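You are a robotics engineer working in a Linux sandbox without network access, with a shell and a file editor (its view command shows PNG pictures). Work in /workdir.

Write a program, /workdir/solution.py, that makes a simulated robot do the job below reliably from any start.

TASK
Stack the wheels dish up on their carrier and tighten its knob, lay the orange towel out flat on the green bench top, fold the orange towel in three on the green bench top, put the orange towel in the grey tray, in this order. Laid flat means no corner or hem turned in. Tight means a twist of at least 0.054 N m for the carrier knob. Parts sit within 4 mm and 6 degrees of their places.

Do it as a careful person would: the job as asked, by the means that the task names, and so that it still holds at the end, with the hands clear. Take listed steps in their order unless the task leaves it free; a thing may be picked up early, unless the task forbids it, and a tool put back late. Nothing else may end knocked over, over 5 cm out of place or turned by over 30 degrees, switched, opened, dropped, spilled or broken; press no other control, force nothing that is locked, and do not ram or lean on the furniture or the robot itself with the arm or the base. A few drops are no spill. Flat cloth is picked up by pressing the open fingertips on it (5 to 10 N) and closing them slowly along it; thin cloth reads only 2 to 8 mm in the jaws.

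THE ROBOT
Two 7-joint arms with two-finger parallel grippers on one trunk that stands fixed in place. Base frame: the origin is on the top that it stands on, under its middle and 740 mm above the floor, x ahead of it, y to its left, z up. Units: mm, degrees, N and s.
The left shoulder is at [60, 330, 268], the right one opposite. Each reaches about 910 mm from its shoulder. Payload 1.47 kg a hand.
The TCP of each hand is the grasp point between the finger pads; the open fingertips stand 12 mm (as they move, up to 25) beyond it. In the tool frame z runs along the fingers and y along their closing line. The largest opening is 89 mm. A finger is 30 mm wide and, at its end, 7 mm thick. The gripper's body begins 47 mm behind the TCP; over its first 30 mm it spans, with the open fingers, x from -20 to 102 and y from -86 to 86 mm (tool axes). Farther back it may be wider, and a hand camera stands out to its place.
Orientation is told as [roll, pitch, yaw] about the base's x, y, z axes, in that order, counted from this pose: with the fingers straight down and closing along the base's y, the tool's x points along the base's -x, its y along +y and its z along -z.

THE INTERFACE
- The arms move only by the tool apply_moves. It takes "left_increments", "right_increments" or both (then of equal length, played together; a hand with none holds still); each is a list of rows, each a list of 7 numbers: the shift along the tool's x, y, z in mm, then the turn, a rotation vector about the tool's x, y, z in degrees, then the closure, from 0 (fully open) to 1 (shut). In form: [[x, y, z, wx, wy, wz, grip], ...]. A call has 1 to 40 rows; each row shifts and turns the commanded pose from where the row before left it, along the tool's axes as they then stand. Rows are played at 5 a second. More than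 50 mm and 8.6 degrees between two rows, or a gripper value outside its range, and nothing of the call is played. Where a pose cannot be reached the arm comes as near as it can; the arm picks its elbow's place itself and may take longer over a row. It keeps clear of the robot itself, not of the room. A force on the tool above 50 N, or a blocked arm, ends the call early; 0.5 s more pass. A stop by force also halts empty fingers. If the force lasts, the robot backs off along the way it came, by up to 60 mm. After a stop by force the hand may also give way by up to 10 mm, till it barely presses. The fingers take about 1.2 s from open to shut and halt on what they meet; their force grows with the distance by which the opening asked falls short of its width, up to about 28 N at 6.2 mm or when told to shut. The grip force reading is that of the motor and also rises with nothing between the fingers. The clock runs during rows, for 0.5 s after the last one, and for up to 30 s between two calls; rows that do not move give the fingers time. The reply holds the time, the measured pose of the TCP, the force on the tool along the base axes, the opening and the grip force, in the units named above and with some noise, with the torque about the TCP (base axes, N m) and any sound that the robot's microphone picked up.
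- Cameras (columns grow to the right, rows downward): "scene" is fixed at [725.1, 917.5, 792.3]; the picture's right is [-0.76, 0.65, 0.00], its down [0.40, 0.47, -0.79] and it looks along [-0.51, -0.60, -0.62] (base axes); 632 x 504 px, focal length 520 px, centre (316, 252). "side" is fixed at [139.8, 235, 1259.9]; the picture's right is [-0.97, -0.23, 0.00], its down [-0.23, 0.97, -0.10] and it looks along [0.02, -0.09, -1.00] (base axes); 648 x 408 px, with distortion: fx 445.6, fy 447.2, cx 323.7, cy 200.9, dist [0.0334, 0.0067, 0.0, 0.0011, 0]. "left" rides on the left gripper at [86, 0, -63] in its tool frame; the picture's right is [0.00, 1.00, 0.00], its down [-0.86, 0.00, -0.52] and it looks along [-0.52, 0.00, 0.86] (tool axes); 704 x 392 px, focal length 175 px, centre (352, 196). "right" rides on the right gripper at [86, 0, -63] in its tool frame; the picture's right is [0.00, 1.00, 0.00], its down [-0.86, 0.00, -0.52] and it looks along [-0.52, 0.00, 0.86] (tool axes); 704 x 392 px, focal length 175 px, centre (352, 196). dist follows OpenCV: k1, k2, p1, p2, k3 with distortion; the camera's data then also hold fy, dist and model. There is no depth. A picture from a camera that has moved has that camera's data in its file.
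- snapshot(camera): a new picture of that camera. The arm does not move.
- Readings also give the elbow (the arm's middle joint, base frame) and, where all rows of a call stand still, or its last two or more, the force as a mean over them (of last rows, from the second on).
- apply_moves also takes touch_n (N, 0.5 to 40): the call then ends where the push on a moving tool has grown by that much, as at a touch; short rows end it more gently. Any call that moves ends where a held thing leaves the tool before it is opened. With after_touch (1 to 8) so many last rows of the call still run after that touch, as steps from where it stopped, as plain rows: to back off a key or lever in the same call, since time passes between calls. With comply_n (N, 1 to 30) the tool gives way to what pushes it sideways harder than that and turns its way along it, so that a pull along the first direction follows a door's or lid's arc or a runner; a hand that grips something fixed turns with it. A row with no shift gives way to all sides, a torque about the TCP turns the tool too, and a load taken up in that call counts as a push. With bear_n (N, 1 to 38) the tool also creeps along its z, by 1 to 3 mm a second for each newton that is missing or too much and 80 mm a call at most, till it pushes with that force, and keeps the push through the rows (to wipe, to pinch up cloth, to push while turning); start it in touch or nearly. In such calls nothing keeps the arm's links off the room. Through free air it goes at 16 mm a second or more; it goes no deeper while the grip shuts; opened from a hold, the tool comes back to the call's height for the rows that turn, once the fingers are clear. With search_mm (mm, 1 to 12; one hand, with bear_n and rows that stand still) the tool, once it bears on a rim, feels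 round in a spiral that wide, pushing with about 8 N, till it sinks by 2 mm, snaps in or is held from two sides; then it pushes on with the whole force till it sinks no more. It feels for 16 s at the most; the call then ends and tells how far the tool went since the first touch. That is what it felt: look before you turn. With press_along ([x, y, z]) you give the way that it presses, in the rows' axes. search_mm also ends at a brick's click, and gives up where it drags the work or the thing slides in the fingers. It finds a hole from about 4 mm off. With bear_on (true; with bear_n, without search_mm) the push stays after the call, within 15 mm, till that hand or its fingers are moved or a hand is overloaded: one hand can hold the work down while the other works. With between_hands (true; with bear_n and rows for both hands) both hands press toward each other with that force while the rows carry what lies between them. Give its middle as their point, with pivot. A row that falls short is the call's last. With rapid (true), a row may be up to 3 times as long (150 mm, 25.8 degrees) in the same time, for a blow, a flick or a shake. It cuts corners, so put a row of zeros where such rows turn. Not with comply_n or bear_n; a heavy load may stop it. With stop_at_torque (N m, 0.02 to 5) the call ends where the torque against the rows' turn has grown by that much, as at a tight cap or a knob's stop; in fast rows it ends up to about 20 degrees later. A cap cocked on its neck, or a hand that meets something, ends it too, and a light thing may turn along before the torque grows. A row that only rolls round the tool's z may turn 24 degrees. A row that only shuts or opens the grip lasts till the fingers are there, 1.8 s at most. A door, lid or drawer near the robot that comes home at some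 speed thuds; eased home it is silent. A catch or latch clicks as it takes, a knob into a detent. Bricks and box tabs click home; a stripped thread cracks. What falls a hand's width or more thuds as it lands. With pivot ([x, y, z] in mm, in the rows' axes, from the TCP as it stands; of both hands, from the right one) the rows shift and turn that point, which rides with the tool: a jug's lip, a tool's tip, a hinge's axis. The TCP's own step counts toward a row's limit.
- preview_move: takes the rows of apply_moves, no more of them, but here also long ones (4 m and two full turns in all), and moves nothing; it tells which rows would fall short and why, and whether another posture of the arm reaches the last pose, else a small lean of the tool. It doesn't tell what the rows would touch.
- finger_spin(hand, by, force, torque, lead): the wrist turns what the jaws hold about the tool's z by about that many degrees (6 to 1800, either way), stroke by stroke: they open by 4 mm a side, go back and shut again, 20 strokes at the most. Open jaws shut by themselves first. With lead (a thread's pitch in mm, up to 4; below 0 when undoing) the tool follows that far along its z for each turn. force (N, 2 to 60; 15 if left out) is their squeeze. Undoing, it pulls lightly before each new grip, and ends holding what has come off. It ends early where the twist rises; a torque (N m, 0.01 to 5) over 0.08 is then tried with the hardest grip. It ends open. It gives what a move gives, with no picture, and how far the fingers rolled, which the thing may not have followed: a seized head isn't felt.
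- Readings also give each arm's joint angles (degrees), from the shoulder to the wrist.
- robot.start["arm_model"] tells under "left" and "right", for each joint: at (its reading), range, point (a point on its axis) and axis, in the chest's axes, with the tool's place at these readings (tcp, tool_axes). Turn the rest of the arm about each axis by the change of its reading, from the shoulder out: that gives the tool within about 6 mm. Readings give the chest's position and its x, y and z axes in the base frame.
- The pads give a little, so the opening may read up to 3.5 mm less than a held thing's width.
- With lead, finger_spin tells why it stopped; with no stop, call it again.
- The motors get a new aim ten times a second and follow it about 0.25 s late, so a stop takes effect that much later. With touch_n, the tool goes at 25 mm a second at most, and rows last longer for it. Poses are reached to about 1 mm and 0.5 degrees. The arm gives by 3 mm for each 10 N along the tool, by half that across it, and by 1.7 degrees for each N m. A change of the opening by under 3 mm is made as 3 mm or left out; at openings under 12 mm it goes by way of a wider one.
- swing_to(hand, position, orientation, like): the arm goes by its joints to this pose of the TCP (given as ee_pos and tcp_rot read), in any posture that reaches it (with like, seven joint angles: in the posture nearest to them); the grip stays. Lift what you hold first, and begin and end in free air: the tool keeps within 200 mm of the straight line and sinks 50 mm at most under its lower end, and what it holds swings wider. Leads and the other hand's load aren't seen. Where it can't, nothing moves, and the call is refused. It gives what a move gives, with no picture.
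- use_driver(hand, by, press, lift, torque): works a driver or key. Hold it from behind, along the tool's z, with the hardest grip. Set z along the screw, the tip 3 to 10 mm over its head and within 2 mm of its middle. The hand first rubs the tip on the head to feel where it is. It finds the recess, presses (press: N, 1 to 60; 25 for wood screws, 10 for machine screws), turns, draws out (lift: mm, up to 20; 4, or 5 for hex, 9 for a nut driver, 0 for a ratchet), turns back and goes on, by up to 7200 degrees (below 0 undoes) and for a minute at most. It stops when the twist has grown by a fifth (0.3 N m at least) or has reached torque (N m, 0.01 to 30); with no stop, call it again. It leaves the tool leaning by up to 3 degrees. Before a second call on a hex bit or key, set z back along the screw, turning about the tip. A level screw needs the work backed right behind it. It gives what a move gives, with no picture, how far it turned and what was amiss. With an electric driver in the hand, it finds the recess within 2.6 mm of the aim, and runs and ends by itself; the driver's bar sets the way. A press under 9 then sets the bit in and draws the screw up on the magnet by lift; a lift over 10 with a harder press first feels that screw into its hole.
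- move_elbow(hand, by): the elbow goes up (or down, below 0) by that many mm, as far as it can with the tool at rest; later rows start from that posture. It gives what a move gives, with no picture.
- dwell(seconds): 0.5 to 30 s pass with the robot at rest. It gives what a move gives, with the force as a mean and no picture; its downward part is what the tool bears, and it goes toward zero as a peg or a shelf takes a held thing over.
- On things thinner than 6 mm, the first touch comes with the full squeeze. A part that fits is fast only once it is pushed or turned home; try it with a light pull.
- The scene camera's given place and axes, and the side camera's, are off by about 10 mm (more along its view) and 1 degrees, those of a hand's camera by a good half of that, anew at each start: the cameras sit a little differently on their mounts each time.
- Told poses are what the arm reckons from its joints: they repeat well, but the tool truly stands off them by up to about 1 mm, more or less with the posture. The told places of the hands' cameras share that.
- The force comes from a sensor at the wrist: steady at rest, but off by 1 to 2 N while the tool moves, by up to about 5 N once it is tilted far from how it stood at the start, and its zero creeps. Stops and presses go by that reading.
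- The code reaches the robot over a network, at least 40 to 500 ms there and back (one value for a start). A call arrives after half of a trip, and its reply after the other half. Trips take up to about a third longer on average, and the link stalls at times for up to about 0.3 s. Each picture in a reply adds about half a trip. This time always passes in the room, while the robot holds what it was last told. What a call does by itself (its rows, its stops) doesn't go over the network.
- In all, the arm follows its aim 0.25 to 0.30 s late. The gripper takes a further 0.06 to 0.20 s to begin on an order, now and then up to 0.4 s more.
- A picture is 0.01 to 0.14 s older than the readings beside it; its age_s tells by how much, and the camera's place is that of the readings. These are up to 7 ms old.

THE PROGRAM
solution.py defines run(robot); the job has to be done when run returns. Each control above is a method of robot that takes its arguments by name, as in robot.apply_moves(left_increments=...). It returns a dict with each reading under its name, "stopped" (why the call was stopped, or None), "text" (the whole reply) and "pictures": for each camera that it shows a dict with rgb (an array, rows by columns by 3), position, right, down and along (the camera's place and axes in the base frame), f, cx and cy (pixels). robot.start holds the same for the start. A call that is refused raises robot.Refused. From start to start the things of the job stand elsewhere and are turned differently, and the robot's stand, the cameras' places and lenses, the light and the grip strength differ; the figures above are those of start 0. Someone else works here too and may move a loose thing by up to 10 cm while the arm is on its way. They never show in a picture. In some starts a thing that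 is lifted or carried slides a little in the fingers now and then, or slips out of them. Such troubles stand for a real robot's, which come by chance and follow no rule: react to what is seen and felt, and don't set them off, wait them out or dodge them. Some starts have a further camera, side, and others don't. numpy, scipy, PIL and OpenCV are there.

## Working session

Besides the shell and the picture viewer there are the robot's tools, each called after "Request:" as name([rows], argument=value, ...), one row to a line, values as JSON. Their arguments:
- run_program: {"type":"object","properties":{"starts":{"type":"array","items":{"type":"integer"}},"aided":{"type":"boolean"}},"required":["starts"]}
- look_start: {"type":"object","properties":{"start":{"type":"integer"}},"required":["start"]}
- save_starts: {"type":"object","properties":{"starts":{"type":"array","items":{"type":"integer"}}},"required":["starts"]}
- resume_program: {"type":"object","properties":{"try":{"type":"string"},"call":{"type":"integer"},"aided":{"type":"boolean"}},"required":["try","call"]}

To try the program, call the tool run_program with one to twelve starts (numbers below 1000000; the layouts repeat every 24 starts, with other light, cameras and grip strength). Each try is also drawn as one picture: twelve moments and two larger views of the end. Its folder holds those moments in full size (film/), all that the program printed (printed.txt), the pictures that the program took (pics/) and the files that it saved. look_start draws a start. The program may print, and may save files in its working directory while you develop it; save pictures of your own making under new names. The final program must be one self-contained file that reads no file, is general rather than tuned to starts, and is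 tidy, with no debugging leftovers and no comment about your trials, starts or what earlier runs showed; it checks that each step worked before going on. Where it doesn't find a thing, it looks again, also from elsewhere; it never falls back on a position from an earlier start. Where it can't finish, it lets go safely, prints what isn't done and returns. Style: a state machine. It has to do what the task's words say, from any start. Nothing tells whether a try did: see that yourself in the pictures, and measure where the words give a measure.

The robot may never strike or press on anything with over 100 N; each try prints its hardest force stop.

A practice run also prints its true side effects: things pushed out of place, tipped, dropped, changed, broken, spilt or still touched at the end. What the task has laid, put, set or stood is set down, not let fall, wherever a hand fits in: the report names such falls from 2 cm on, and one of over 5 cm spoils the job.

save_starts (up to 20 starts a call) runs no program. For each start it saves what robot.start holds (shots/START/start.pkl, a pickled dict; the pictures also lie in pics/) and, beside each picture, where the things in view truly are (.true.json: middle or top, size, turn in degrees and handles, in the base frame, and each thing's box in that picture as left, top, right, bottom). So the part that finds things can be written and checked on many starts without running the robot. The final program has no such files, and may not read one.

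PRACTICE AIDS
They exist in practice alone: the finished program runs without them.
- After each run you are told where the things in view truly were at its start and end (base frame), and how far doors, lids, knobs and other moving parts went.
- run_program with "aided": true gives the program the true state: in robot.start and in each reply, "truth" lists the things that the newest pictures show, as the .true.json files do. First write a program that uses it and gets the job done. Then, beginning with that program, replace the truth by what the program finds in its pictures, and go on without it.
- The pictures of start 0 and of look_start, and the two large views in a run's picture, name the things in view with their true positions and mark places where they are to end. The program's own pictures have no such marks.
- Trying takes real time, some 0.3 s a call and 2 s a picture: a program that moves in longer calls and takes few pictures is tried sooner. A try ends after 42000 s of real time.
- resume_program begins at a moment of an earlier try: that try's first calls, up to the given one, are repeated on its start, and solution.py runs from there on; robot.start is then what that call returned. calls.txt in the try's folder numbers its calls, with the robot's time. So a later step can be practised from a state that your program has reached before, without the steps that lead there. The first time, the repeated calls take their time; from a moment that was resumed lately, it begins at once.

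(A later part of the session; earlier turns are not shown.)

```bash
cd /workdir; ls; wc -l src/*.py; cat src/a_core.py
```

```text
__pycache__
dev
pics
runs
shots
solution.py
src
start0
tmp
   491 src/a_core.py
   439 src/b_vision.py
   238 src/c_cell.py
   376 src/d_wheels.py
   313 src/e_cloth.py
   326 src/f_towel.py
    83 src/z_run.py
  2266 total
"""Stack the wheels on their carrier and tighten its knob, then lay the towel out flat, fold it
in three and put it in the tray.

Units are mm, degrees and N, in the base frame. A pose is [x, y, z, heading, lean_x, lean_y]: the
TCP, the compass direction of the hand's camera side, and how far the wrist leans along x and y.
"""
import math
from collections import Counter, namedtuple
from enum import Enum, auto
from itertools import product

import cv2
import numpy as np
from scipy.optimize import least_squares
from scipy.spatial.transform import Rotation

# The robot.
HANDS = ("left", "right")
OTHER = {"left": "right", "right": "left"}
SIDE = {"left": 1.0, "right": -1.0}
SHOULDER = {"left": np.array([60.0, 330.0, 268.0]), "right": np.array([60.0, -330.0, 268.0])}
UPPER_ARM, FOREARM, WRIST_OFFSET, HAND_LENGTH = 297.7, 351.2, 76.0, 247.0
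SHOULDER_HOUSING = 88.0  # how far its middle stands out to the inner side of the arm
WRIST_SPAN = (142.0, 638.0)  # least and greatest distance from the shoulder to the wrist
ROLL_LIMIT = 165.0
ELBOW_SWING_LIMIT = 120.0  # sideways from its highest place
WOUND_UP = 80.0  # twist of the upper arm beyond which raising the elbow no longer undoes it
ELBOW_BACK_LIMIT = -100.0  # there is a wall behind the robot
OPEN = 88.9
CAMERA = (92.0, 0.0, -72.0)  # middle of a hand camera's housing, in the tool frame

# The things.
WHEEL_COUNT, WHEEL_RADIUS, WHEEL_HEIGHT = 4, 28.0, 26.0
HUB_RADIUS, HUB_HEIGHT = 22.5, 25.5
KNOB_RADIUS, KNOB_HEIGHT, KNOB_NECK, THREAD_PITCH = 14.5, 18.0, 5.0, 1.25
FOOT_RADIUS, FOOT_HEIGHT, ROD_TOP = 45.0, 14.0, 127.0
STACK_TOP = FOOT_HEIGHT + WHEEL_COUNT * WHEEL_HEIGHT
TOWEL_LENGTH, TOWEL_WIDTH = 356.0, 254.0
TRAY_LENGTH, TRAY_WIDTH, TRAY_HEIGHT, TRAY_FLOOR = 330.0, 200.0, 25.0, 4.0


class Setback(Exception):
    """A step went wrong in a way that is worth another attempt."""


class NoWay(Setback):
    """No clear way was found for an arm, and nothing has moved."""


# ---------------------------------------------------------------------------------- geometry

def wrap(angle, period=360.0):
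    return (angle + period / 2) % period - period / 2


def length(vector):
    return np.linalg.norm(vector, axis=-1)


def unit(vector):
    return vector / np.maximum(length(vector), 1e-9)[..., None]


def compass(angle):
    return np.stack([np.cos(np.radians(angle)), np.sin(np.radians(angle))], axis=-1)


def bearing(vector):
    return np.degrees(np.arctan2(vector[..., 1], vector[..., 0]))


def turned(points, angle):
    return np.asarray(points) @ np.array([compass(angle), compass(angle + 90)])


def azimuth(hand, point):
    return bearing(point[..., :2] - SHOULDER[hand][:2])


def at_height(point, z):
    return np.array([point[0], point[1], z], float)


def shifted(pose, shift):
    """The pose moved by an (x, y) or (x, y, z) shift."""
    moved = np.array(pose, float)
    moved[..., :len(shift)] += shift
    return moved


def raised(pose, by):
    return shifted(pose, (0.0, 0.0, by))


def axes_of(pose):
    """The tool's axes, as columns, for one pose or an array of them."""
    flat = np.reshape(pose, (-1, 6))
    cos, sin = compass(flat[:, 3]).T
    zero = np.zeros(len(flat))
    upright = np.stack([cos, sin, zero, sin, -cos, zero, zero, zero, zero - 1], -1).reshape(-1, 3, 3)
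    lean = Rotation.from_rotvec(np.stack([-flat[:, 5], flat[:, 4], zero], -1), degrees=True)
    return (lean.as_matrix() @ upright).reshape(np.shape(pose)[:-1] + (3, 3))


def pose_of(position, axes):
    up = -axes[:, 2]
    lean = unit(up[:2]) * math.degrees(math.atan2(length(up[:2]), up[2]))
    side = Rotation.from_rotvec([lean[1], -lean[0], 0.0], degrees=True).apply(axes[:, 0])
    return np.array([*position, bearing(side), *lean])


def pose_holding(point, offset, heading, lean=(0.0, 0.0)):
    """The pose(s) at which the tool-frame point `offset` lies at `point`."""
    shape = np.broadcast_shapes(np.shape(point)[:-1], np.shape(heading), np.shape(lean)[:-1])
    pose = np.zeros(shape + (6,))
    pose[..., 3], pose[..., 4:] = heading, lean
    pose[..., :3] = point - point_on(pose, offset)
    return pose


def point_on(pose, offset):
    """Where the tool-frame point `offset` lies at this pose."""
    return pose[..., :3] + (axes_of(pose) @ np.asarray(offset, float)[..., None])[..., 0]


def offset_of(pose, point):
    return axes_of(pose).T @ (point - pose[:3])


def tip_length(opening):
    """How far the fingertips stand beyond the TCP; they swing out on 55 mm links."""
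    return math.sqrt(55.0 ** 2 - (opening / 2 - 9.0) ** 2) - 30.0


def resampled(path, count):
    """`count` evenly numbered points along a sequence of poses or points."""
    path = np.asarray(path, float)
    where = np.linspace(0, len(path) - 1, count)
    return np.stack([np.interp(where, np.arange(len(path)), column) for column in path.T], -1)


# --------------------------------------------------------------------------- room for the arms

class Block(namedtuple("Block", "centre radius top half angle", defaults=((0.0, 0.0), 0.0))):
    """An upright obstacle: a rectangle with the given half sides, grown by a radius."""

    def gap(self, points):
        """Distance in plan from the points to the outline, negative inside."""
        along = compass(self.angle)
        x, y = points[..., 0] - self.centre[0], points[..., 1] - self.centre[1]
        u = np.abs(x * along[0] + y * along[1]) - self.half[0]
        v = np.abs(y * along[0] - x * along[1]) - self.half[1]
        return corner_distance(u, v) - self.radius

    def distance(self, points):
        return corner_distance(self.gap(points), points[..., 2] - self.top)


def corner_distance(u, v):
    return np.hypot(np.maximum(u, 0), np.maximum(v, 0)) + np.minimum(np.maximum(u, v), 0)


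TRUNK = [Block((0.0, 0.0), 26.0, 1500.0), Block((0.0, 0.0), 48.0, 100.0),
         Block((-12.0, 0.0), 4.0, 130.0, (78.0, 26.0))]
PEDESTALS = [Block(SHOULDER[hand][:2], radius, top) for hand in HANDS
             for radius, top in ((50.0, 320.0), (64.0, 12.0))]


def hand_balls(opening, load):
    """Balls [x, y, z, radius] in the tool frame that cover the hand, its camera and a round load."""
    y, z = opening / 2, tip_length(opening)
    balls = [(*CAMERA, 28), (58, 0, -103, 18), (-48, 0, -105, 30),
             (0, 0, -145, 48), (0, 0, -200, 48), (0, 0, -250, 50)] + ([(0, 0, 19, load)] if load else [])
    for s in (-1, 1):
        balls += [(8, s * (y + 4), z - 7, 7), (-8, s * (y + 4), z - 7, 7), (0, s * (y + 7), z - 30, 15),
                  (0, s * (y + 20), z - 58, 22), (0, s * 25, -85, 38)]
    return np.array(balls, float)


def posture(hand, pose, axes):
    """Wrist and elbow of the elbow-up posture, and the mm of reach that it has to spare."""
    shoulder, tool_z = SHOULDER[hand], axes[..., 2]
    heel = pose[..., :3] - HAND_LENGTH * tool_z
    outward = unit((heel - shoulder) * [1, 1, 0])
    wrist = heel - WRIST_OFFSET * unit(outward - (outward * tool_z).sum(-1, keepdims=True) * tool_z)
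    span, ahead = length(wrist - shoulder), ((wrist - shoulder) * outward).sum(-1)
    bend = np.arccos(np.clip((UPPER_ARM ** 2 + span ** 2 - FOREARM ** 2) / (2 * UPPER_ARM * span), -1, 1))
    rise = (np.arctan2(wrist[..., 2] - shoulder[2], ahead) + bend)[..., None]
    elbow = shoulder + UPPER_ARM * (np.cos(rise) * outward + np.sin(rise) * [0, 0, 1])
    spare = np.minimum.reduce([span - WRIST_SPAN[0], WRIST_SPAN[1] - span, ahead - 110.0, wall_gap(elbow, outward) - 5.0])
    return wrist, elbow, spare


def wall_gap(elbow, outward):
    """Room between the wall and the elbow, whose housing stands out to the side of the arm."""
    return elbow[..., 0] - 30.0 * np.abs(outward[..., 1]) - ELBOW_BACK_LIMIT


class Body:
    """One arm as a set of balls, at a pose or an array of poses."""

    def __init__(self, hand, pose, opening, load=0.0, first_joint=None):
        self.hand, self.pose = hand, pose
        axes, balls = axes_of(pose), hand_balls(opening, load)
        wrist, elbow, self.spare = posture(hand, pose, axes)
        outer_side = SIDE[hand] * unit(np.cross([0, 0, 1], wrist - SHOULDER[hand]))
        housing = -outer_side if first_joint is None else np.append(compass(-SIDE[hand] * (first_joint + 90.0)), 0.0)
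        links = [wrist + 60.0 * outer_side, SHOULDER[hand] + SHOULDER_HOUSING * housing]
        links += [wrist + t * (elbow - wrist) for t in (0.0, 0.25, 0.5, 0.75, 1.0)]
        links += [elbow + t * (SHOULDER[hand] - elbow) for t in (0.3, 0.6, 1.0)]
        self.in_hand = len(balls)
        self.centres = np.concatenate([pose[..., None, :3] + balls[:, :3] @ np.swapaxes(axes, -1, -2),
                                       np.stack(links, -2)], -2)
        self.radii = np.concatenate([balls[:, 3], [55, 62, 58, 58, 58, 62, 68, 62, 62, 75]])

    def roll(self):
        """How far the last joint may be turned; a sideways lean turns it, the more so with an inward one."""
        ahead, lean = azimuth(self.hand, self.centres[..., 5, :]), self.pose[..., 4:]
        outward, sideways = (lean * compass(ahead)).sum(-1), (lean * compass(ahead + 90.0)).sum(-1)
        upright = self.pose[..., 3] - ahead
        return np.maximum(np.abs(upright), np.abs(upright - sideways * np.clip(1.0 - 0.05 * outward, 0.7, 2.5)))

    def room(self, blocks):
        """The least margin at each pose: of reach, of wrist roll and to the obstacles."""
        count = self.in_hand
        hand, radii = self.centres[..., :count, :], self.radii[:count]
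        margins = [self.spare, ROLL_LIMIT - self.roll(),
                   hand[..., 0, 2] - radii[0], (hand[..., 0] - radii).min(-1) - ELBOW_BACK_LIMIT + 50.0,
                   (length(hand - SHOULDER[self.hand]) - radii).min(-1) - 90.0]
        other_arm = Block(SHOULDER[OTHER[self.hand]][:2], 76.0, 600.0)
        margins += [(block.distance(self.centres) - self.radii).min(-1) for block in TRUNK]
        margins += [(block.distance(hand) - radii).min(-1) for block in [other_arm, *PEDESTALS, *blocks]]
        return np.minimum.reduce(margins)

    def gap_to(self, other):
        apart = length(self.centres[..., :, None, :] - other.centres[..., None, :, :])
        return (apart - self.radii[:, None] - other.radii).min((-1, -2))


def arc(hand, start, goal, bulge, delay):
    """Poses from start to goal that go round the shoulder rather than past it. A `delay` over 1 puts off the roll."""
    def polar(pose):
        angle = azimuth(hand, pose)
        return [angle, length(pose[:2] - SHOULDER[hand][:2]), pose[2], pose[3] - angle,
                pose[4:] @ compass(angle), pose[4:] @ compass(angle + 90)]

    count = 2 + int(max(length(goal[:3] - start[:3]) / 55.0, length(goal[3:] - start[3:]) / 20.0, bulge / 20.0))
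    angle, reach, z, roll, out, across = resampled([polar(start), polar(goal)], count).T
    part = np.linspace(0.0, 1.0, count)
    reach = reach + bulge * np.sin(math.pi * part)
    roll = roll[0] + (roll[-1] - roll[0]) * part / (part + delay * (1.0 - part))
    lean = compass(angle) * out[:, None] + compass(angle + 90) * across[:, None]
    return np.column_stack([SHOULDER[hand][:2] + compass(angle) * reach[:, None], z, angle + roll, lean])


def within_reach(hand, point, nearest, farthest):
    """The point, moved along the line from the shoulder until it lies at a fitting distance."""
    away = point[:2] - SHOULDER[hand][:2]
    return SHOULDER[hand][:2] + unit(away) * np.clip(length(away), nearest, farthest)


def routes(hand, start, goal):
    """Ways from start to goal, the shortest first."""
    for level in (0.0, 125.0, 205.0, 280.0):
        if 0.0 < level <= min(start[2], goal[2]):
            continue
        for nearest in (300.0, 0.0)[level == 0.0:]:
            first, last = (np.array([*within_reach(hand, pose, nearest, math.inf), level, *pose[3:]])
                           if pose[2] < level else pose for pose in (start, goal))
            climb = resampled([start, first], 1 + math.ceil(length(first - start) / 55.0))
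            sink = resampled([last, goal], 1 + math.ceil(length(last - goal) / 55.0))
            for delay, bulge in product((1.0, 5.0, 0.2), (0.0, 80.0, 160.0, -80.0)):
                yield np.concatenate([climb[:-1], arc(hand, first, last, bulge, delay), sink[1:]])


# ------------------------------------------------------------------------------------ motion

class Linkage:
    """Foresees how an arm's joints follow the tool, each step with the least change of angles."""

    def __init__(self, hand, model, chest):
        self.hand, self.rest, self.axes = hand, np.array(model["at"]), unit(np.array(model["axis"]))
        self.points = np.array(model["point"]) + chest
        self.tcp, self.tool_axes = np.array(model["tcp"]) + chest, np.array(model["tool_axes"]).T

    def frames(self, angles):
        """A point on each joint's axis, these axes, the TCP and the tool's axes."""
        turn, shift, points, axes = np.eye(3), np.zeros(3), [], []
        joints = Rotation.from_rotvec(self.axes * (angles - self.rest)[:, None], degrees=True).as_matrix()
        for point, axis, joint in zip(self.points, self.axes, joints):
            points.append(turn @ point + shift)
            axes.append(turn @ axis)
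            turn, shift = turn @ joint, shift + turn @ (point - joint @ point)
        return np.array(points), np.array(axes), turn @ self.tcp + shift, turn @ self.tool_axes

    def clear_steps(self, angles, poses):
        """How many steps the arm can take along the poses: with its elbow at ease, and with it off the wall."""
        angles, joints, twists = np.array(angles, float), [], []
        for pose, goal in zip(poses, axes_of(poses)):
            for part in (0.34, 0.5, 1.0):
                points, axes, tcp, tool_axes = self.frames(angles)
                lack = np.concatenate([pose[:3] - tcp, Rotation.from_matrix(goal @ tool_axes.T).as_rotvec()])
                rates = np.vstack([np.cross(axes, tcp - points).T, axes.T])
                angles += part * np.degrees(np.linalg.pinv(rates) @ lack).clip(-30.0, 30.0)
            joints.append(self.frames(angles)[0])
            twists.append(abs(angles[2]))
        elbows, wrists = np.array(joints)[:, 3], np.array(joints)[:, 5]
        outward = unit((wrists - SHOULDER[self.hand])[:, :2])
        gap, aside = wall_gap(elbows, outward), np.abs(((elbows - SHOULDER[self.hand])[:, :2] * turned(outward, 90.0)).sum(1))
        cramped = (gap < min(0.0, gap[0] - 5.0)) | (aside > max(ELBOW_SWING_LIMIT, aside[0] + 40.0))
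        if twists[0] < WOUND_UP < max(twists):
            cramped[1:] |= np.array(twists[1:]) > 0.6 * WOUND_UP
        return [np.append(barred, True).argmax() - 1 for barred in (cramped, gap < min(-32.0, gap[0] - 2.0))]


class Arms:
    """Moves the two arms by poses in the base frame and keeps their latest readings."""

    def __init__(self, robot):
        self.robot, self.reading = robot, robot.start
        self.linkage = {hand: Linkage(hand, robot.start["arm_model"][hand], robot.start["chest position"])
                        for hand in HANDS}
        self.aim = {hand: self.pose(hand) for hand in HANDS}
        self.opening = {hand: self.width(hand) for hand in HANDS}
        self.was_hindered = False  # on the last way through free air; the next one is then felt out slowly

    def pose(self, hand):
        turn = Rotation.from_euler("xyz", self.reading[hand + "_tcp_rot"], degrees=True)
        pose = pose_of(self.reading[hand + "_ee_pos"], turn.as_matrix() * [-1, 1, -1])
        by_joint = azimuth(hand, pose) + SIDE[hand] * self.joints(hand)[6]
        pose[3] = by_joint + wrap(pose[3] - by_joint)
        return pose

    def joints(self, hand):
        return self.reading[hand + "_joint angles"]

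    def width(self, hand):
        return float(np.clip(self.reading[hand + "_gripper_width"], 0.0, OPEN))

    def force(self, hand):
        return np.array(self.reading.get(hand + "_mean force", self.reading[hand + "_contact_force"]))

    def holds(self, hand):
        return self.opening[hand] == 0.0 and self.width(hand) > 1.15

    def body(self, hand):
        return Body(hand, self.aim[hand], self.width(hand), first_joint=self.joints(hand)[0])

    def note(self, reply, hands=()):
        """Take in a reply. A hand that was stopped or fell short goes on from where it is."""
        self.reading = reply
        for hand in hands:
            pose = self.pose(hand)
            if reply["stopped"] or length(pose - self.aim[hand]) > 8.0:
                self.aim[hand] = pose
        return reply["stopped"]

    def take_over(self, reply, hand):
        """Go on from wherever a built-in skill has left the hand."""
        self.reading = reply
        self.aim[hand] = self.pose(hand)

    def rest(self, seconds):
        self.note(self.robot.dwell(seconds=seconds))

    def follow(self, paths, opening=None, step=40.0, turn=8.0, **options):
        """Lead each hand through its poses, in step with the other. Returns why it stopped, or None.

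        `opening` and `step` (mm a row) are one value, or one for each pose.
        """
        count = len(next(iter(paths.values())))
        steps = np.broadcast_to(step, count)
        tracks = {hand: [np.append(self.aim[hand], self.opening[hand])] for hand in paths}
        for index in range(count):
            goals = {hand: np.append(path[index], self.opening[hand] if opening is None
                                     else np.broadcast_to(opening, count)[index]) for hand, path in paths.items()}
            changes = [goals[hand] - tracks[hand][-1] for hand in paths]
            rows = max(max(length(c[:3]) / steps[index], length(c[3:6]) / turn) for c in changes)
            for hand, track in tracks.items():
                track.extend(resampled([track[-1], goals[hand]], max(1, math.ceil(rows - 1e-6)) + 1)[1:])
        return self.play({hand: np.array(track) for hand, track in tracks.items()}, options)

    def play(self, tracks, options):
        """Send the tracks in calls of up to 40 rows, raising an elbow where it would stray too far."""
        first, last, lifted = 0, len(next(iter(tracks.values()))) - 1, set()
        while first < last:
            clear = {hand: self.linkage[hand].clear_steps(self.joints(hand), track[first:first + 41, :6])
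                     for hand, track in tracks.items()}
            cramped = min(clear, key=clear.get)
            end = first + clear[cramped][0]
            if (cramped, first) in lifted:
                end = max(end, first + min(4, *(steps[1] for steps in clear.values())))
                if end == first:
                    return "there is no room for the elbow"
            if end > first:
                rows = {hand + "_increments": self.rows(track[first:end + 1]) for hand, track in tracks.items()}
                reply = self.robot.apply_moves(**rows, **options)
                for hand, track in tracks.items():
                    self.aim[hand], self.opening[hand] = track[end, :6].copy(), track[end, 6]
                if self.note(reply, tracks):
                    return reply["stopped"]
                if any(length(self.aim[hand][:3] - track[end, :3]) > 35.0 for hand, track in tracks.items()):
                    return "an arm fell short"
            if end < min(first + 40, last):
                lifted.add((cramped, end))
                self.note(self.robot.move_elbow(hand=cramped, by=250))
            first = end
        return None

    @staticmethod
    def rows(track):
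        axes = axes_of(track[:, :6])
        into_tool = np.swapaxes(axes[:-1], 1, 2)
        shifts = (into_tool @ np.diff(track[:, :3], axis=0)[..., None])[..., 0]
        turns = Rotation.from_matrix(into_tool @ axes[1:]).as_rotvec(degrees=True)
        closures = np.clip(1.0 - track[1:, 6] / OPEN, 0.0, 1.0)
        return np.column_stack([shifts, turns, closures]).round(4).tolist()

    def move(self, hand, *poses, **how):
        return self.follow({hand: poses}, **how)

    def grip(self, hand, opening):
        return self.move(hand, self.aim[hand], opening=opening)

    def swing(self, hand, pose, first_joint):
        """Go to an upright pose by the joints, with the first one at about this angle."""
        orientation = Rotation.from_matrix(axes_of(pose) * [-1, 1, -1]).as_euler("xyz", degrees=True)
        like = np.array([first_joint, 0.0, -SIDE[hand] * azimuth(hand, pose) - first_joint, 117.0, 0.0, 63.0, 0.0])
        reply = self.robot.swing_to(hand=hand, position=pose[:3].tolist(), orientation=orientation.tolist(), like=like.tolist())
        self.take_over(reply, hand)

    def settle(self, hand, pose):
        """Go to a nearby pose in free air and work off what the arm lacks of it."""
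        self.move(hand, pose, step=15.0)
        lack = pose - self.pose(hand)
        if length(lack[:2]) > 1.5 or length(lack[4:]) > 1.0:
            self.move(hand, self.aim[hand] + 0.7 * lack)

    def route(self, hand, goal, blocks, opening, load, other, apart):
        """The first way with room to spare that stays `apart` from the other arm, else the roomiest: (margin, poses)."""
        best = (-math.inf, None)
        for path in routes(hand, self.aim[hand], goal):
            body = Body(hand, resampled(path, 3 * len(path) - 2), opening, load)
            room = body.room(blocks)
            margin = min(room.min() - min(room[0] - 2.0, room[-1] - 2.0, 12.0), body.gap_to(other).min() - apart)
            if margin > best[0]:
                best = (margin, path)
            if margin >= 0.0:
                break
        return best

    def stages(self, goals, blocks, opening, load):
        """The paths to the goals: both hands at once where they keep apart, else one after the other."""
        wide = {hand: max(self.width(hand), opening or 0.0) for hand in HANDS}
        now = {hand: self.body(hand) for hand in HANDS}
        then = {hand: Body(hand, goals[hand], wide[hand]) if hand in goals else now[hand] for hand in HANDS}
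        apart = min(now["left"].gap_to(now["right"]), then["left"].gap_to(then["right"]), 45.0) - 4.0

        def way(hand, bodies):
            return self.route(hand, goals[hand], blocks, wide[hand], load, bodies[OTHER[hand]], apart)

        late = {hand: way(hand, then) for hand in goals}
        count = max(len(path) for _, path in late.values())
        stages = [{hand: resampled(path, count) for hand, (_, path) in late.items()}]
        margin = min(margin for margin, _ in late.values())
        if len(goals) == 2:
            gaps = Body("left", stages[0]["left"], wide["left"]).gap_to(Body("right", stages[0]["right"], wide["right"]))
            if gaps.min() < apart or margin < 0.0:
                early = {hand: way(hand, now) for hand in HANDS}
                lead = max(HANDS, key=lambda hand: min(early[hand][0], late[OTHER[hand]][0]))
                margin = min(early[lead][0], late[OTHER[lead]][0])
                stages = [{lead: early[lead][1]}, {OTHER[lead]: late[OTHER[lead]][1]}]
        if margin < -12.0:
            raise NoWay("there is no clear way for the arm")
        return stages

    def travel(self, goals, blocks, opening=None, load=0.0):
        """Bring one hand or both through free air to their goals."""
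        pace = dict(step=28.0, turn=8.4) if load else dict(rapid=True, step=70.0, turn=23.0)
        pace = dict(step=12.0, turn=4.0, touch_n=12.0) if self.was_hindered else pace
        for stage in self.stages(goals, blocks, opening, load) if goals else []:
            self.was_hindered = True
            stopped = self.follow({hand: [*path[1:], path[-1]] for hand, path in stage.items()}, opening, **pace)
            if stopped:
                raise Setback(stopped)
            for hand in stage:
                if length(self.pose(hand) - goals[hand]) > 8.0:
                    self.move(hand, goals[hand], step=15.0, turn=4.0, touch_n=12.0)
                if length(self.pose(hand) - goals[hand]) > 8.0:
                    raise Setback(f"the {hand} arm fell short of its goal")
            self.was_hindered = False
```

```bash
cd /workdir; cat src/c_cell.py src/z_run.py
```

```text
# ------------------------------------------------------------------------- what is on the bench

HEADINGS = np.arange(-150.0, 151.0, 7.5)  # counted from the direction in which the arm points
MID_BENCH = np.array([340.0, 0.0])
SLOPES_IN_VIEW = (-0.92, 0.26)  # of a hand camera's rays, toward its side
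PARKED, ASIDE = 46.0, 70.0  # how far an arm turns outward to wait, and to make way for the other


def upright_over(hand, point, z, roll=0.0):
    return np.array([point[0], point[1], z, azimuth(hand, point) + roll, 0.0, 0.0])


def parked(hand):
    return upright_over(hand, SHOULDER[hand][:2] + 430.0 * compass(PARKED * SIDE[hand]), 240.0)


def aside(hand):
    return upright_over(hand, SHOULDER[hand][:2] + 465.0 * compass(ASIDE * SIDE[hand]), 240.0)


class Cell:
    """What is known of the things on the bench, and the means to look at them again."""

    def __init__(self, robot):
        self.robot, self.arms, self.hand_eye = robot, Arms(robot), HandEye()
        self.bench = self.carrier = self.knob = self.tray = self.towel = None
        self.wheels, self.missed_pinches, self.stacked, self.surveys = [], [], 0, 0

    def look(self, hand):
        return View(self.robot.snapshot(camera=hand)["pictures"][hand], self.hand_eye.mount[hand])

    def blocks(self, but=None):
        """The rigid things as obstacles, but for the one at the given place."""
        blocks = [Block(wheel, WHEEL_RADIUS, WHEEL_HEIGHT) for wheel in self.wheels]
        if self.knob is not None:
            blocks.append(Block(self.knob, KNOB_RADIUS, KNOB_HEIGHT))
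        if self.carrier is not None:
            blocks += [Block(self.carrier, FOOT_RADIUS, FOOT_HEIGHT),
                       Block(self.carrier, WHEEL_RADIUS, hub_level(self.stacked)),
                       Block(self.carrier, KNOB_RADIUS, STACK_TOP + KNOB_HEIGHT)]
        if self.tray is not None:
            blocks += tray_walls(self.tray)
        return [block for block in blocks if but is None or length(block.centre - but) > 1.0]

    def clearance(self, points):
        """How far the points lie from the bench's edge and from all that stands on it."""
        blocks = self.blocks() + TRUNK + PEDESTALS + ([] if self.tray is None else [tray_outline(self.tray)])
        return np.minimum.reduce([block.gap(points) for block in blocks] + [self.bench.margin(points)])

    def floor(self, point):
        return TRAY_FLOOR if self.tray is not None and tray_outline(self.tray).gap(point) < 0.0 else 0.0

    def is_waiting(self, hand):
        return min(length(self.arms.aim[hand] - pose) for pose in (parked(hand), aside(hand))) < 10.0

    def go(self, goals, **how):
        """Bring the hands to their goals, by way of their waiting places if they hinder each other."""
        self.unwind(goals)
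        try:
            self.go_straight(goals, **how)
        except NoWay:
            self.park(load=how.get("load", 0.0))
            self.go_straight(goals, **how)

    def go_straight(self, goals, **how):
        """A hand without a goal goes to wait at the side, and goes first if the other comes near its shoulder."""
        idle = {hand: parked(hand) for hand in HANDS if hand not in goals and not self.is_waiting(hand)}
        for hand, goal in goals.items():
            if OTHER[hand] not in goals and length(goal[:2] - SHOULDER[OTHER[hand]][:2]) < 300.0:
                self.arms.travel(idle, self.blocks(), **how)
                self.make_way(hand, goal[None])
                idle = {}
        self.arms.travel({**idle, **goals}, self.blocks(), **how)

    def park(self, **how):
        self.arms.travel({hand: parked(hand) for hand in HANDS if not self.is_waiting(hand)}, self.blocks(), **how)

    def unwind(self, hands):
        """Bring back to its plain posture an arm that has wound up about its upper link."""
        arms = self.arms
        wound = [hand for hand in hands if abs(arms.joints(hand)[2]) > (45.0 if self.is_waiting(hand) else WOUND_UP)]
        if wound and not any(map(arms.holds, HANDS)):
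            self.park()
            for hand in wound:
                print("DEV unwind", hand, round(arms.joints(hand)[2]))
                arms.swing(hand, parked(hand), -PARKED)

    def make_way(self, hand, poses):
        """Turn the housing on the waiting arm's shoulder away if this hand comes close to it at these poses."""
        arms, waiting = self.arms, OTHER[hand]
        margins = np.minimum(Body(hand, poses, arms.width(hand)).gap_to(arms.body(waiting)) - 35.0,
                             length(poses[:, :2] - SHOULDER[waiting][:2]) - 250.0)
        toward = SIDE[waiting] * azimuth(waiting, poses[margins.argmin()])
        first_joint = -90.0 - toward + (95.0 if toward > -30.0 else -95.0)
        if margins.min() < 0.0 and self.is_waiting(waiting) and abs(arms.joints(waiting)[0] - first_joint) > 25.0:
            print("DEV make way", waiting, round(first_joint))
            arms.swing(waiting, aside(waiting), first_joint)

    def free_hands(self):
        """Set down whatever the hands hold, open them and draw them up clear of the things."""
        arms = self.arms
        arms.rest(1.0)
        lowered = {hand: [raised(arms.aim[hand], min(30.0 - arms.aim[hand][2], 0.0))] for hand in HANDS if arms.holds(hand)}
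        if lowered:
            arms.follow(lowered, step=5.0, touch_n=5.0)
        for hand in HANDS:
            aim = arms.aim[hand]
            arms.move(hand, aim, raised(aim, np.clip(175.0 - aim[2], 0.0, 70.0)),
                      opening=min(arms.width(hand) + 24.0, OPEN), step=20.0)

    def look_down_on(self, points, z, ahead=0.0, hands=HANDS):
        """Get the points into one picture, with their middle about `ahead` of the TCP on the camera's side."""
        middle, options = np.mean(points, axis=0), []
        for hand in hands:
            poses = np.array([upright_over(hand, within_reach(hand, middle + shift, 300.0, 640.0), z, roll)
                              for shift in level_grid((-120, -120), (161, 121), 40.0, 0.0).reshape(-1, 3)[:, :2] for roll in HEADINGS])
            side, present = compass(poses[:, 3]), self.arms.aim[hand]
            slopes = (((points - poses[:, None, :2]) * side[:, None]).sum(-1) - CAMERA[0]) / (z - CAMERA[2])
            score = (np.minimum(Body(hand, poses, self.arms.width(hand)).room(self.blocks()), 20.0)
                     - 80.0 * np.abs(slopes - np.clip(slopes, *SLOPES_IN_VIEW)).max(1)
                     - 0.06 * length(poses[:, :2] + ahead * side - middle)
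                     - 0.02 * np.abs(poses[:, 3] - present[3]) - 0.003 * length(poses[:, :2] - present[:2])
                     - 10.0 * (length(poses[:, :2] - SHOULDER[OTHER[hand]][:2]) < 250.0))
            options.append((score.max(), hand, poses[score.argmax()]))
        _, hand, pose = max(options, key=lambda option: option[0])
        self.go({hand: pose})
        return self.look(hand)

    def survey(self):
        """Look over the whole bench, each time from other places."""
        ahead, roll = [(365.0, 0.0), (330.0, 90.0), (430.0, -45.0)][self.surveys % 3]
        self.surveys += 1
        pictures = []
        for middle in (165.0, -165.0):
            self.go({hand: np.array([ahead, middle + 285.0 * SIDE[hand], 320.0, roll * SIDE[hand], 0.0, 0.0])
                     for hand in HANDS}, opening=OPEN)
            pictures += [(hand, self.look(hand).picture) for hand in HANDS]
        self.take_stock(pictures)
        for hand in reversed(HANDS):
            if self.wheels and not self.hand_eye.is_known(hand):
                self.calibrate(hand)
                self.take_stock(pictures)

    def take_stock(self, pictures):
        views = [View(picture, self.hand_eye.mount[hand]) for hand, picture in pictures]
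        self.bench = Bench(views)

        def best_first(finder):
            found = [(fit, view) for view in views for fit in finder(view, self.bench)]
            found.sort(key=lambda pair: length(pair[0].centre - pair[1].position[:2]) - 400.0 * pair[0].share)
            return [fit for fit, _ in found]

        self.carrier = next((fit.centre for fit in best_first(find_carriers)), None)
        self.knob = next((fit.centre for fit in best_first(find_knobs)), None)
        self.towel = next((fit.centre for fit in best_first(find_towels)), None)
        self.tray = next(iter(best_first(find_trays)), self.tray)
        self.wheels = []
        for fit in best_first(self.loose_hubs):
            if all(length(fit.centre - wheel) > 45.0 for wheel in self.wheels):
                self.wheels.append(fit.centre)

    def loose_hubs(self, view, bench):
        fits = find_hubs(view, bench)
        if self.carrier is None or not self.stacked:
            return fits
        top = view.on_plane(view.project(at_height(self.carrier, hub_level(self.stacked))), HUB_HEIGHT)
        return [fit for fit in fits if length(fit.centre - top) > 35.0]

    def calibrate(self, hand):
        wheel = min(self.wheels, key=lambda wheel: length(wheel - (380.0, 130.0 * SIDE[hand])))
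        over = within_reach(hand, np.maximum(wheel, (290.0, -np.inf)), 330.0, 620.0)
        for z, roll in ((250.0, 0.0), (165.0, 110.0), (165.0, 0.0), (165.0, -110.0)):
            self.go({hand: upright_over(hand, over, z, roll)})
            view = self.look(hand)
            self.hand_eye.learn(hand, view, self.loose_hubs(view, self.bench))

    def see_wheel(self, hand, near):
        """Where the wheel that was last seen at `near` lies now, and by how many quarter turns it has toppled."""
        view = self.look(hand)
        self.hand_eye.learn(hand, view, self.loose_hubs(view, self.bench))
        view = View(view.picture, self.hand_eye.mount[hand])
        self.wheels = [wheel for wheel in self.wheels if length(wheel - near) > 1.0]
        fresh = [fit.centre for fit in self.loose_hubs(view, self.bench) if length(fit.centre - near) < 150.0
                 and all(length(fit.centre - wheel) > WHEEL_RADIUS for wheel in self.wheels)]
        if not fresh:
            raise Setback("the wheel is not where it was")
        self.wheels.append(min(fresh, key=lambda place: length(place - near)))
        return self.wheels[-1], wheel_topple(view, self.wheels[-1])

    def see_knob(self, hand, near):
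        view = self.look(hand)
        self.knob = min((fit.centre for fit in find_knobs(view, self.bench)), key=lambda place: length(place - near), default=None)
        if self.knob is None:
            raise Setback("the knob is not where it was")
        quarters = knob_topple(view, self.knob)
        if quarters == 2:
            self.knob = fit_knob(view, self.knob, -KNOB_NECK).centre
        return self.knob, quarters

    def forget(self, place):
        """Take the loose part at this place off the plan of the bench."""
        self.wheels = [wheel for wheel in self.wheels if length(wheel - place) > 1.0]
        if self.knob is not None and length(self.knob - place) < 1.0:
            self.knob = None

    def look_at_tray(self):
        """Look down on the tray and note where it stands now; returns the view."""
        if self.tray is None:
            raise Setback("the tray is not in view")
        view = self.look_down_on(oblong_corners(Oblong(*self.tray[:2], TRAY_LENGTH, TRAY_WIDTH), -40.0), 260.0)
        fits = find_trays(view, self.bench)
        if not fits:
            raise Setback("the tray is not where it was")
        self.tray = fits[0]
        return view

    def notice_moves(self, view):
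        """Follow the tray and the carrier where the view shows them well away from where they stood."""
        for fit in find_trays(view, self.bench):
            if self.tray is None or view.is_above(fit.centre) and 12.0 < length(fit.centre - self.tray.centre) < 130.0:
                print("DEV tray moved", self.tray, fit)
                self.tray = fit
        places = [fit.centre for fit in find_carriers(view, self.bench) if view.is_above(fit.centre)]
        nearest = min(places, key=lambda place: length(place - self.carrier), default=self.carrier)
        if 15.0 < length(nearest - self.carrier) < 130.0:
            print("DEV carrier moved", self.carrier, nearest)
            self.carrier = nearest

    def see_carrier(self, view):
        """Note where the carrier stands now; tell whether it is in the view."""
        fits = [fit_foot(view, self.carrier)]
        if not is_foot(view, fits[0], 0.45):
            fits = find_carriers(view, self.bench)
        if fits:
            self.carrier = min(fits, key=lambda fit: length(fit.centre - self.carrier)).centre
        return bool(fits)


# ----------------------------------------------------------------------------- state machine

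TIME_LIMIT = 2400.0  # s; then the robot gives up
MOST_VISITS = {State.FREE_HANDS: 20, State.SET_ASIDE: 14, State.TURN_OVER: 14, State.TIGHTEN_KNOB: 6,
               State.LIFT_TOWEL: 26, State.SCOOP_TOWEL: 24, State.CHECK_TOWEL: 100}
TIME_LIMIT = 900.0  # DEV


class Job:
    def __init__(self, robot):
        self.robot, self.cell = robot, Cell(robot)
        self.carrier, self.towel = CarrierWork(self.cell), TowelWork(self.cell)
        self.handlers = {
            State.SURVEY: self.survey,
            State.CHECK_CARRIER: self.carrier.check_carrier,
            State.PICK_PART: self.carrier.pick_part,
            State.TURN_OVER: self.carrier.turn_over,
            State.SET_ASIDE: self.carrier.set_aside,
            State.BRING_OVER_ROD: self.carrier.bring_over_rod,
            State.THREAD_WHEEL: self.carrier.thread_wheel,
            State.START_KNOB: self.carrier.start_knob,
            State.TIGHTEN_KNOB: self.carrier.tighten_knob,
            State.CHECK_TOWEL: self.towel.check_towel,
            State.LIFT_TOWEL: self.towel.lift_towel,
            State.LAY_TOWEL: self.towel.lay_towel,
            State.SMOOTH_TOWEL: self.towel.smooth_towel,
            State.FOLD_TOWEL: self.towel.fold_towel,
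            State.SCOOP_TOWEL: self.towel.scoop_towel,
            State.STOW_TOWEL: self.towel.stow_towel,
            State.CHECK_TRAY: self.towel.check_tray,
            State.FREE_HANDS: self.free_hands,
        }

    def survey(self):
        self.cell.survey()
        if self.cell.carrier is None:
            raise Setback("the carrier is not in view")
        return State.CHECK_TOWEL if self.carrier.knob_is_tight else State.CHECK_CARRIER

    def free_hands(self):
        self.cell.free_hands()
        return State.SURVEY

    def step(self, state):
        """Run one state and return the next."""
        try:
            return self.handlers[state]()
        except (Setback, self.robot.Refused) as trouble:
            print(f"{state.name}: {trouble}")
        if state is State.BRING_OVER_ROD and self.carrier.holds_part():
            return State.SET_ASIDE
        if state in (State.LIFT_TOWEL, State.LAY_TOWEL) and self.towel.hangs_by_one_hand():
            return State.LAY_TOWEL
        if state in (State.SCOOP_TOWEL, State.STOW_TOWEL) and self.towel.may_stow_again():
            return State.STOW_TOWEL
        return State.FREE_HANDS

    def undone(self):
        steps = {"stack the wheels": self.cell.stacked == WHEEL_COUNT, "tighten the knob": self.carrier.knob_is_tight,
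                 "lay the towel out flat": self.towel.was_flat, "fold the towel in three": self.towel.is_pleated,
                 "put the towel in the tray": self.towel.is_stowed}
        return [step for step, done in steps.items() if not done]

    def run(self):
        state, visits = State.SURVEY, Counter()
        while (state is not State.DONE and visits[state] < MOST_VISITS.get(state, 40)
               and (self.cell.arms.reading["clock"] < TIME_LIMIT or any(map(self.cell.arms.holds, HANDS)))):
            visits[state] += 1
            print("DEV", state.name, self.robot.n, self.cell.arms.reading["clock"], self.cell.stacked, self.cell.carrier)
            if state is State.CHECK_TOWEL and visits[state] == 1: print("DEV mounts", {h: m.round(3).tolist() for h, m in self.cell.hand_eye.mount.items()})
            state = self.step(state)
        try:
            self.cell.free_hands()
            self.cell.park()
        except (Setback, self.robot.Refused) as trouble:
            print(f"The arms are not parked: {trouble}")
        print("Not done: " + ", ".join(self.undone()) if self.undone() else "The job is done.")


def run(robot):
    Job(robot).run()
```

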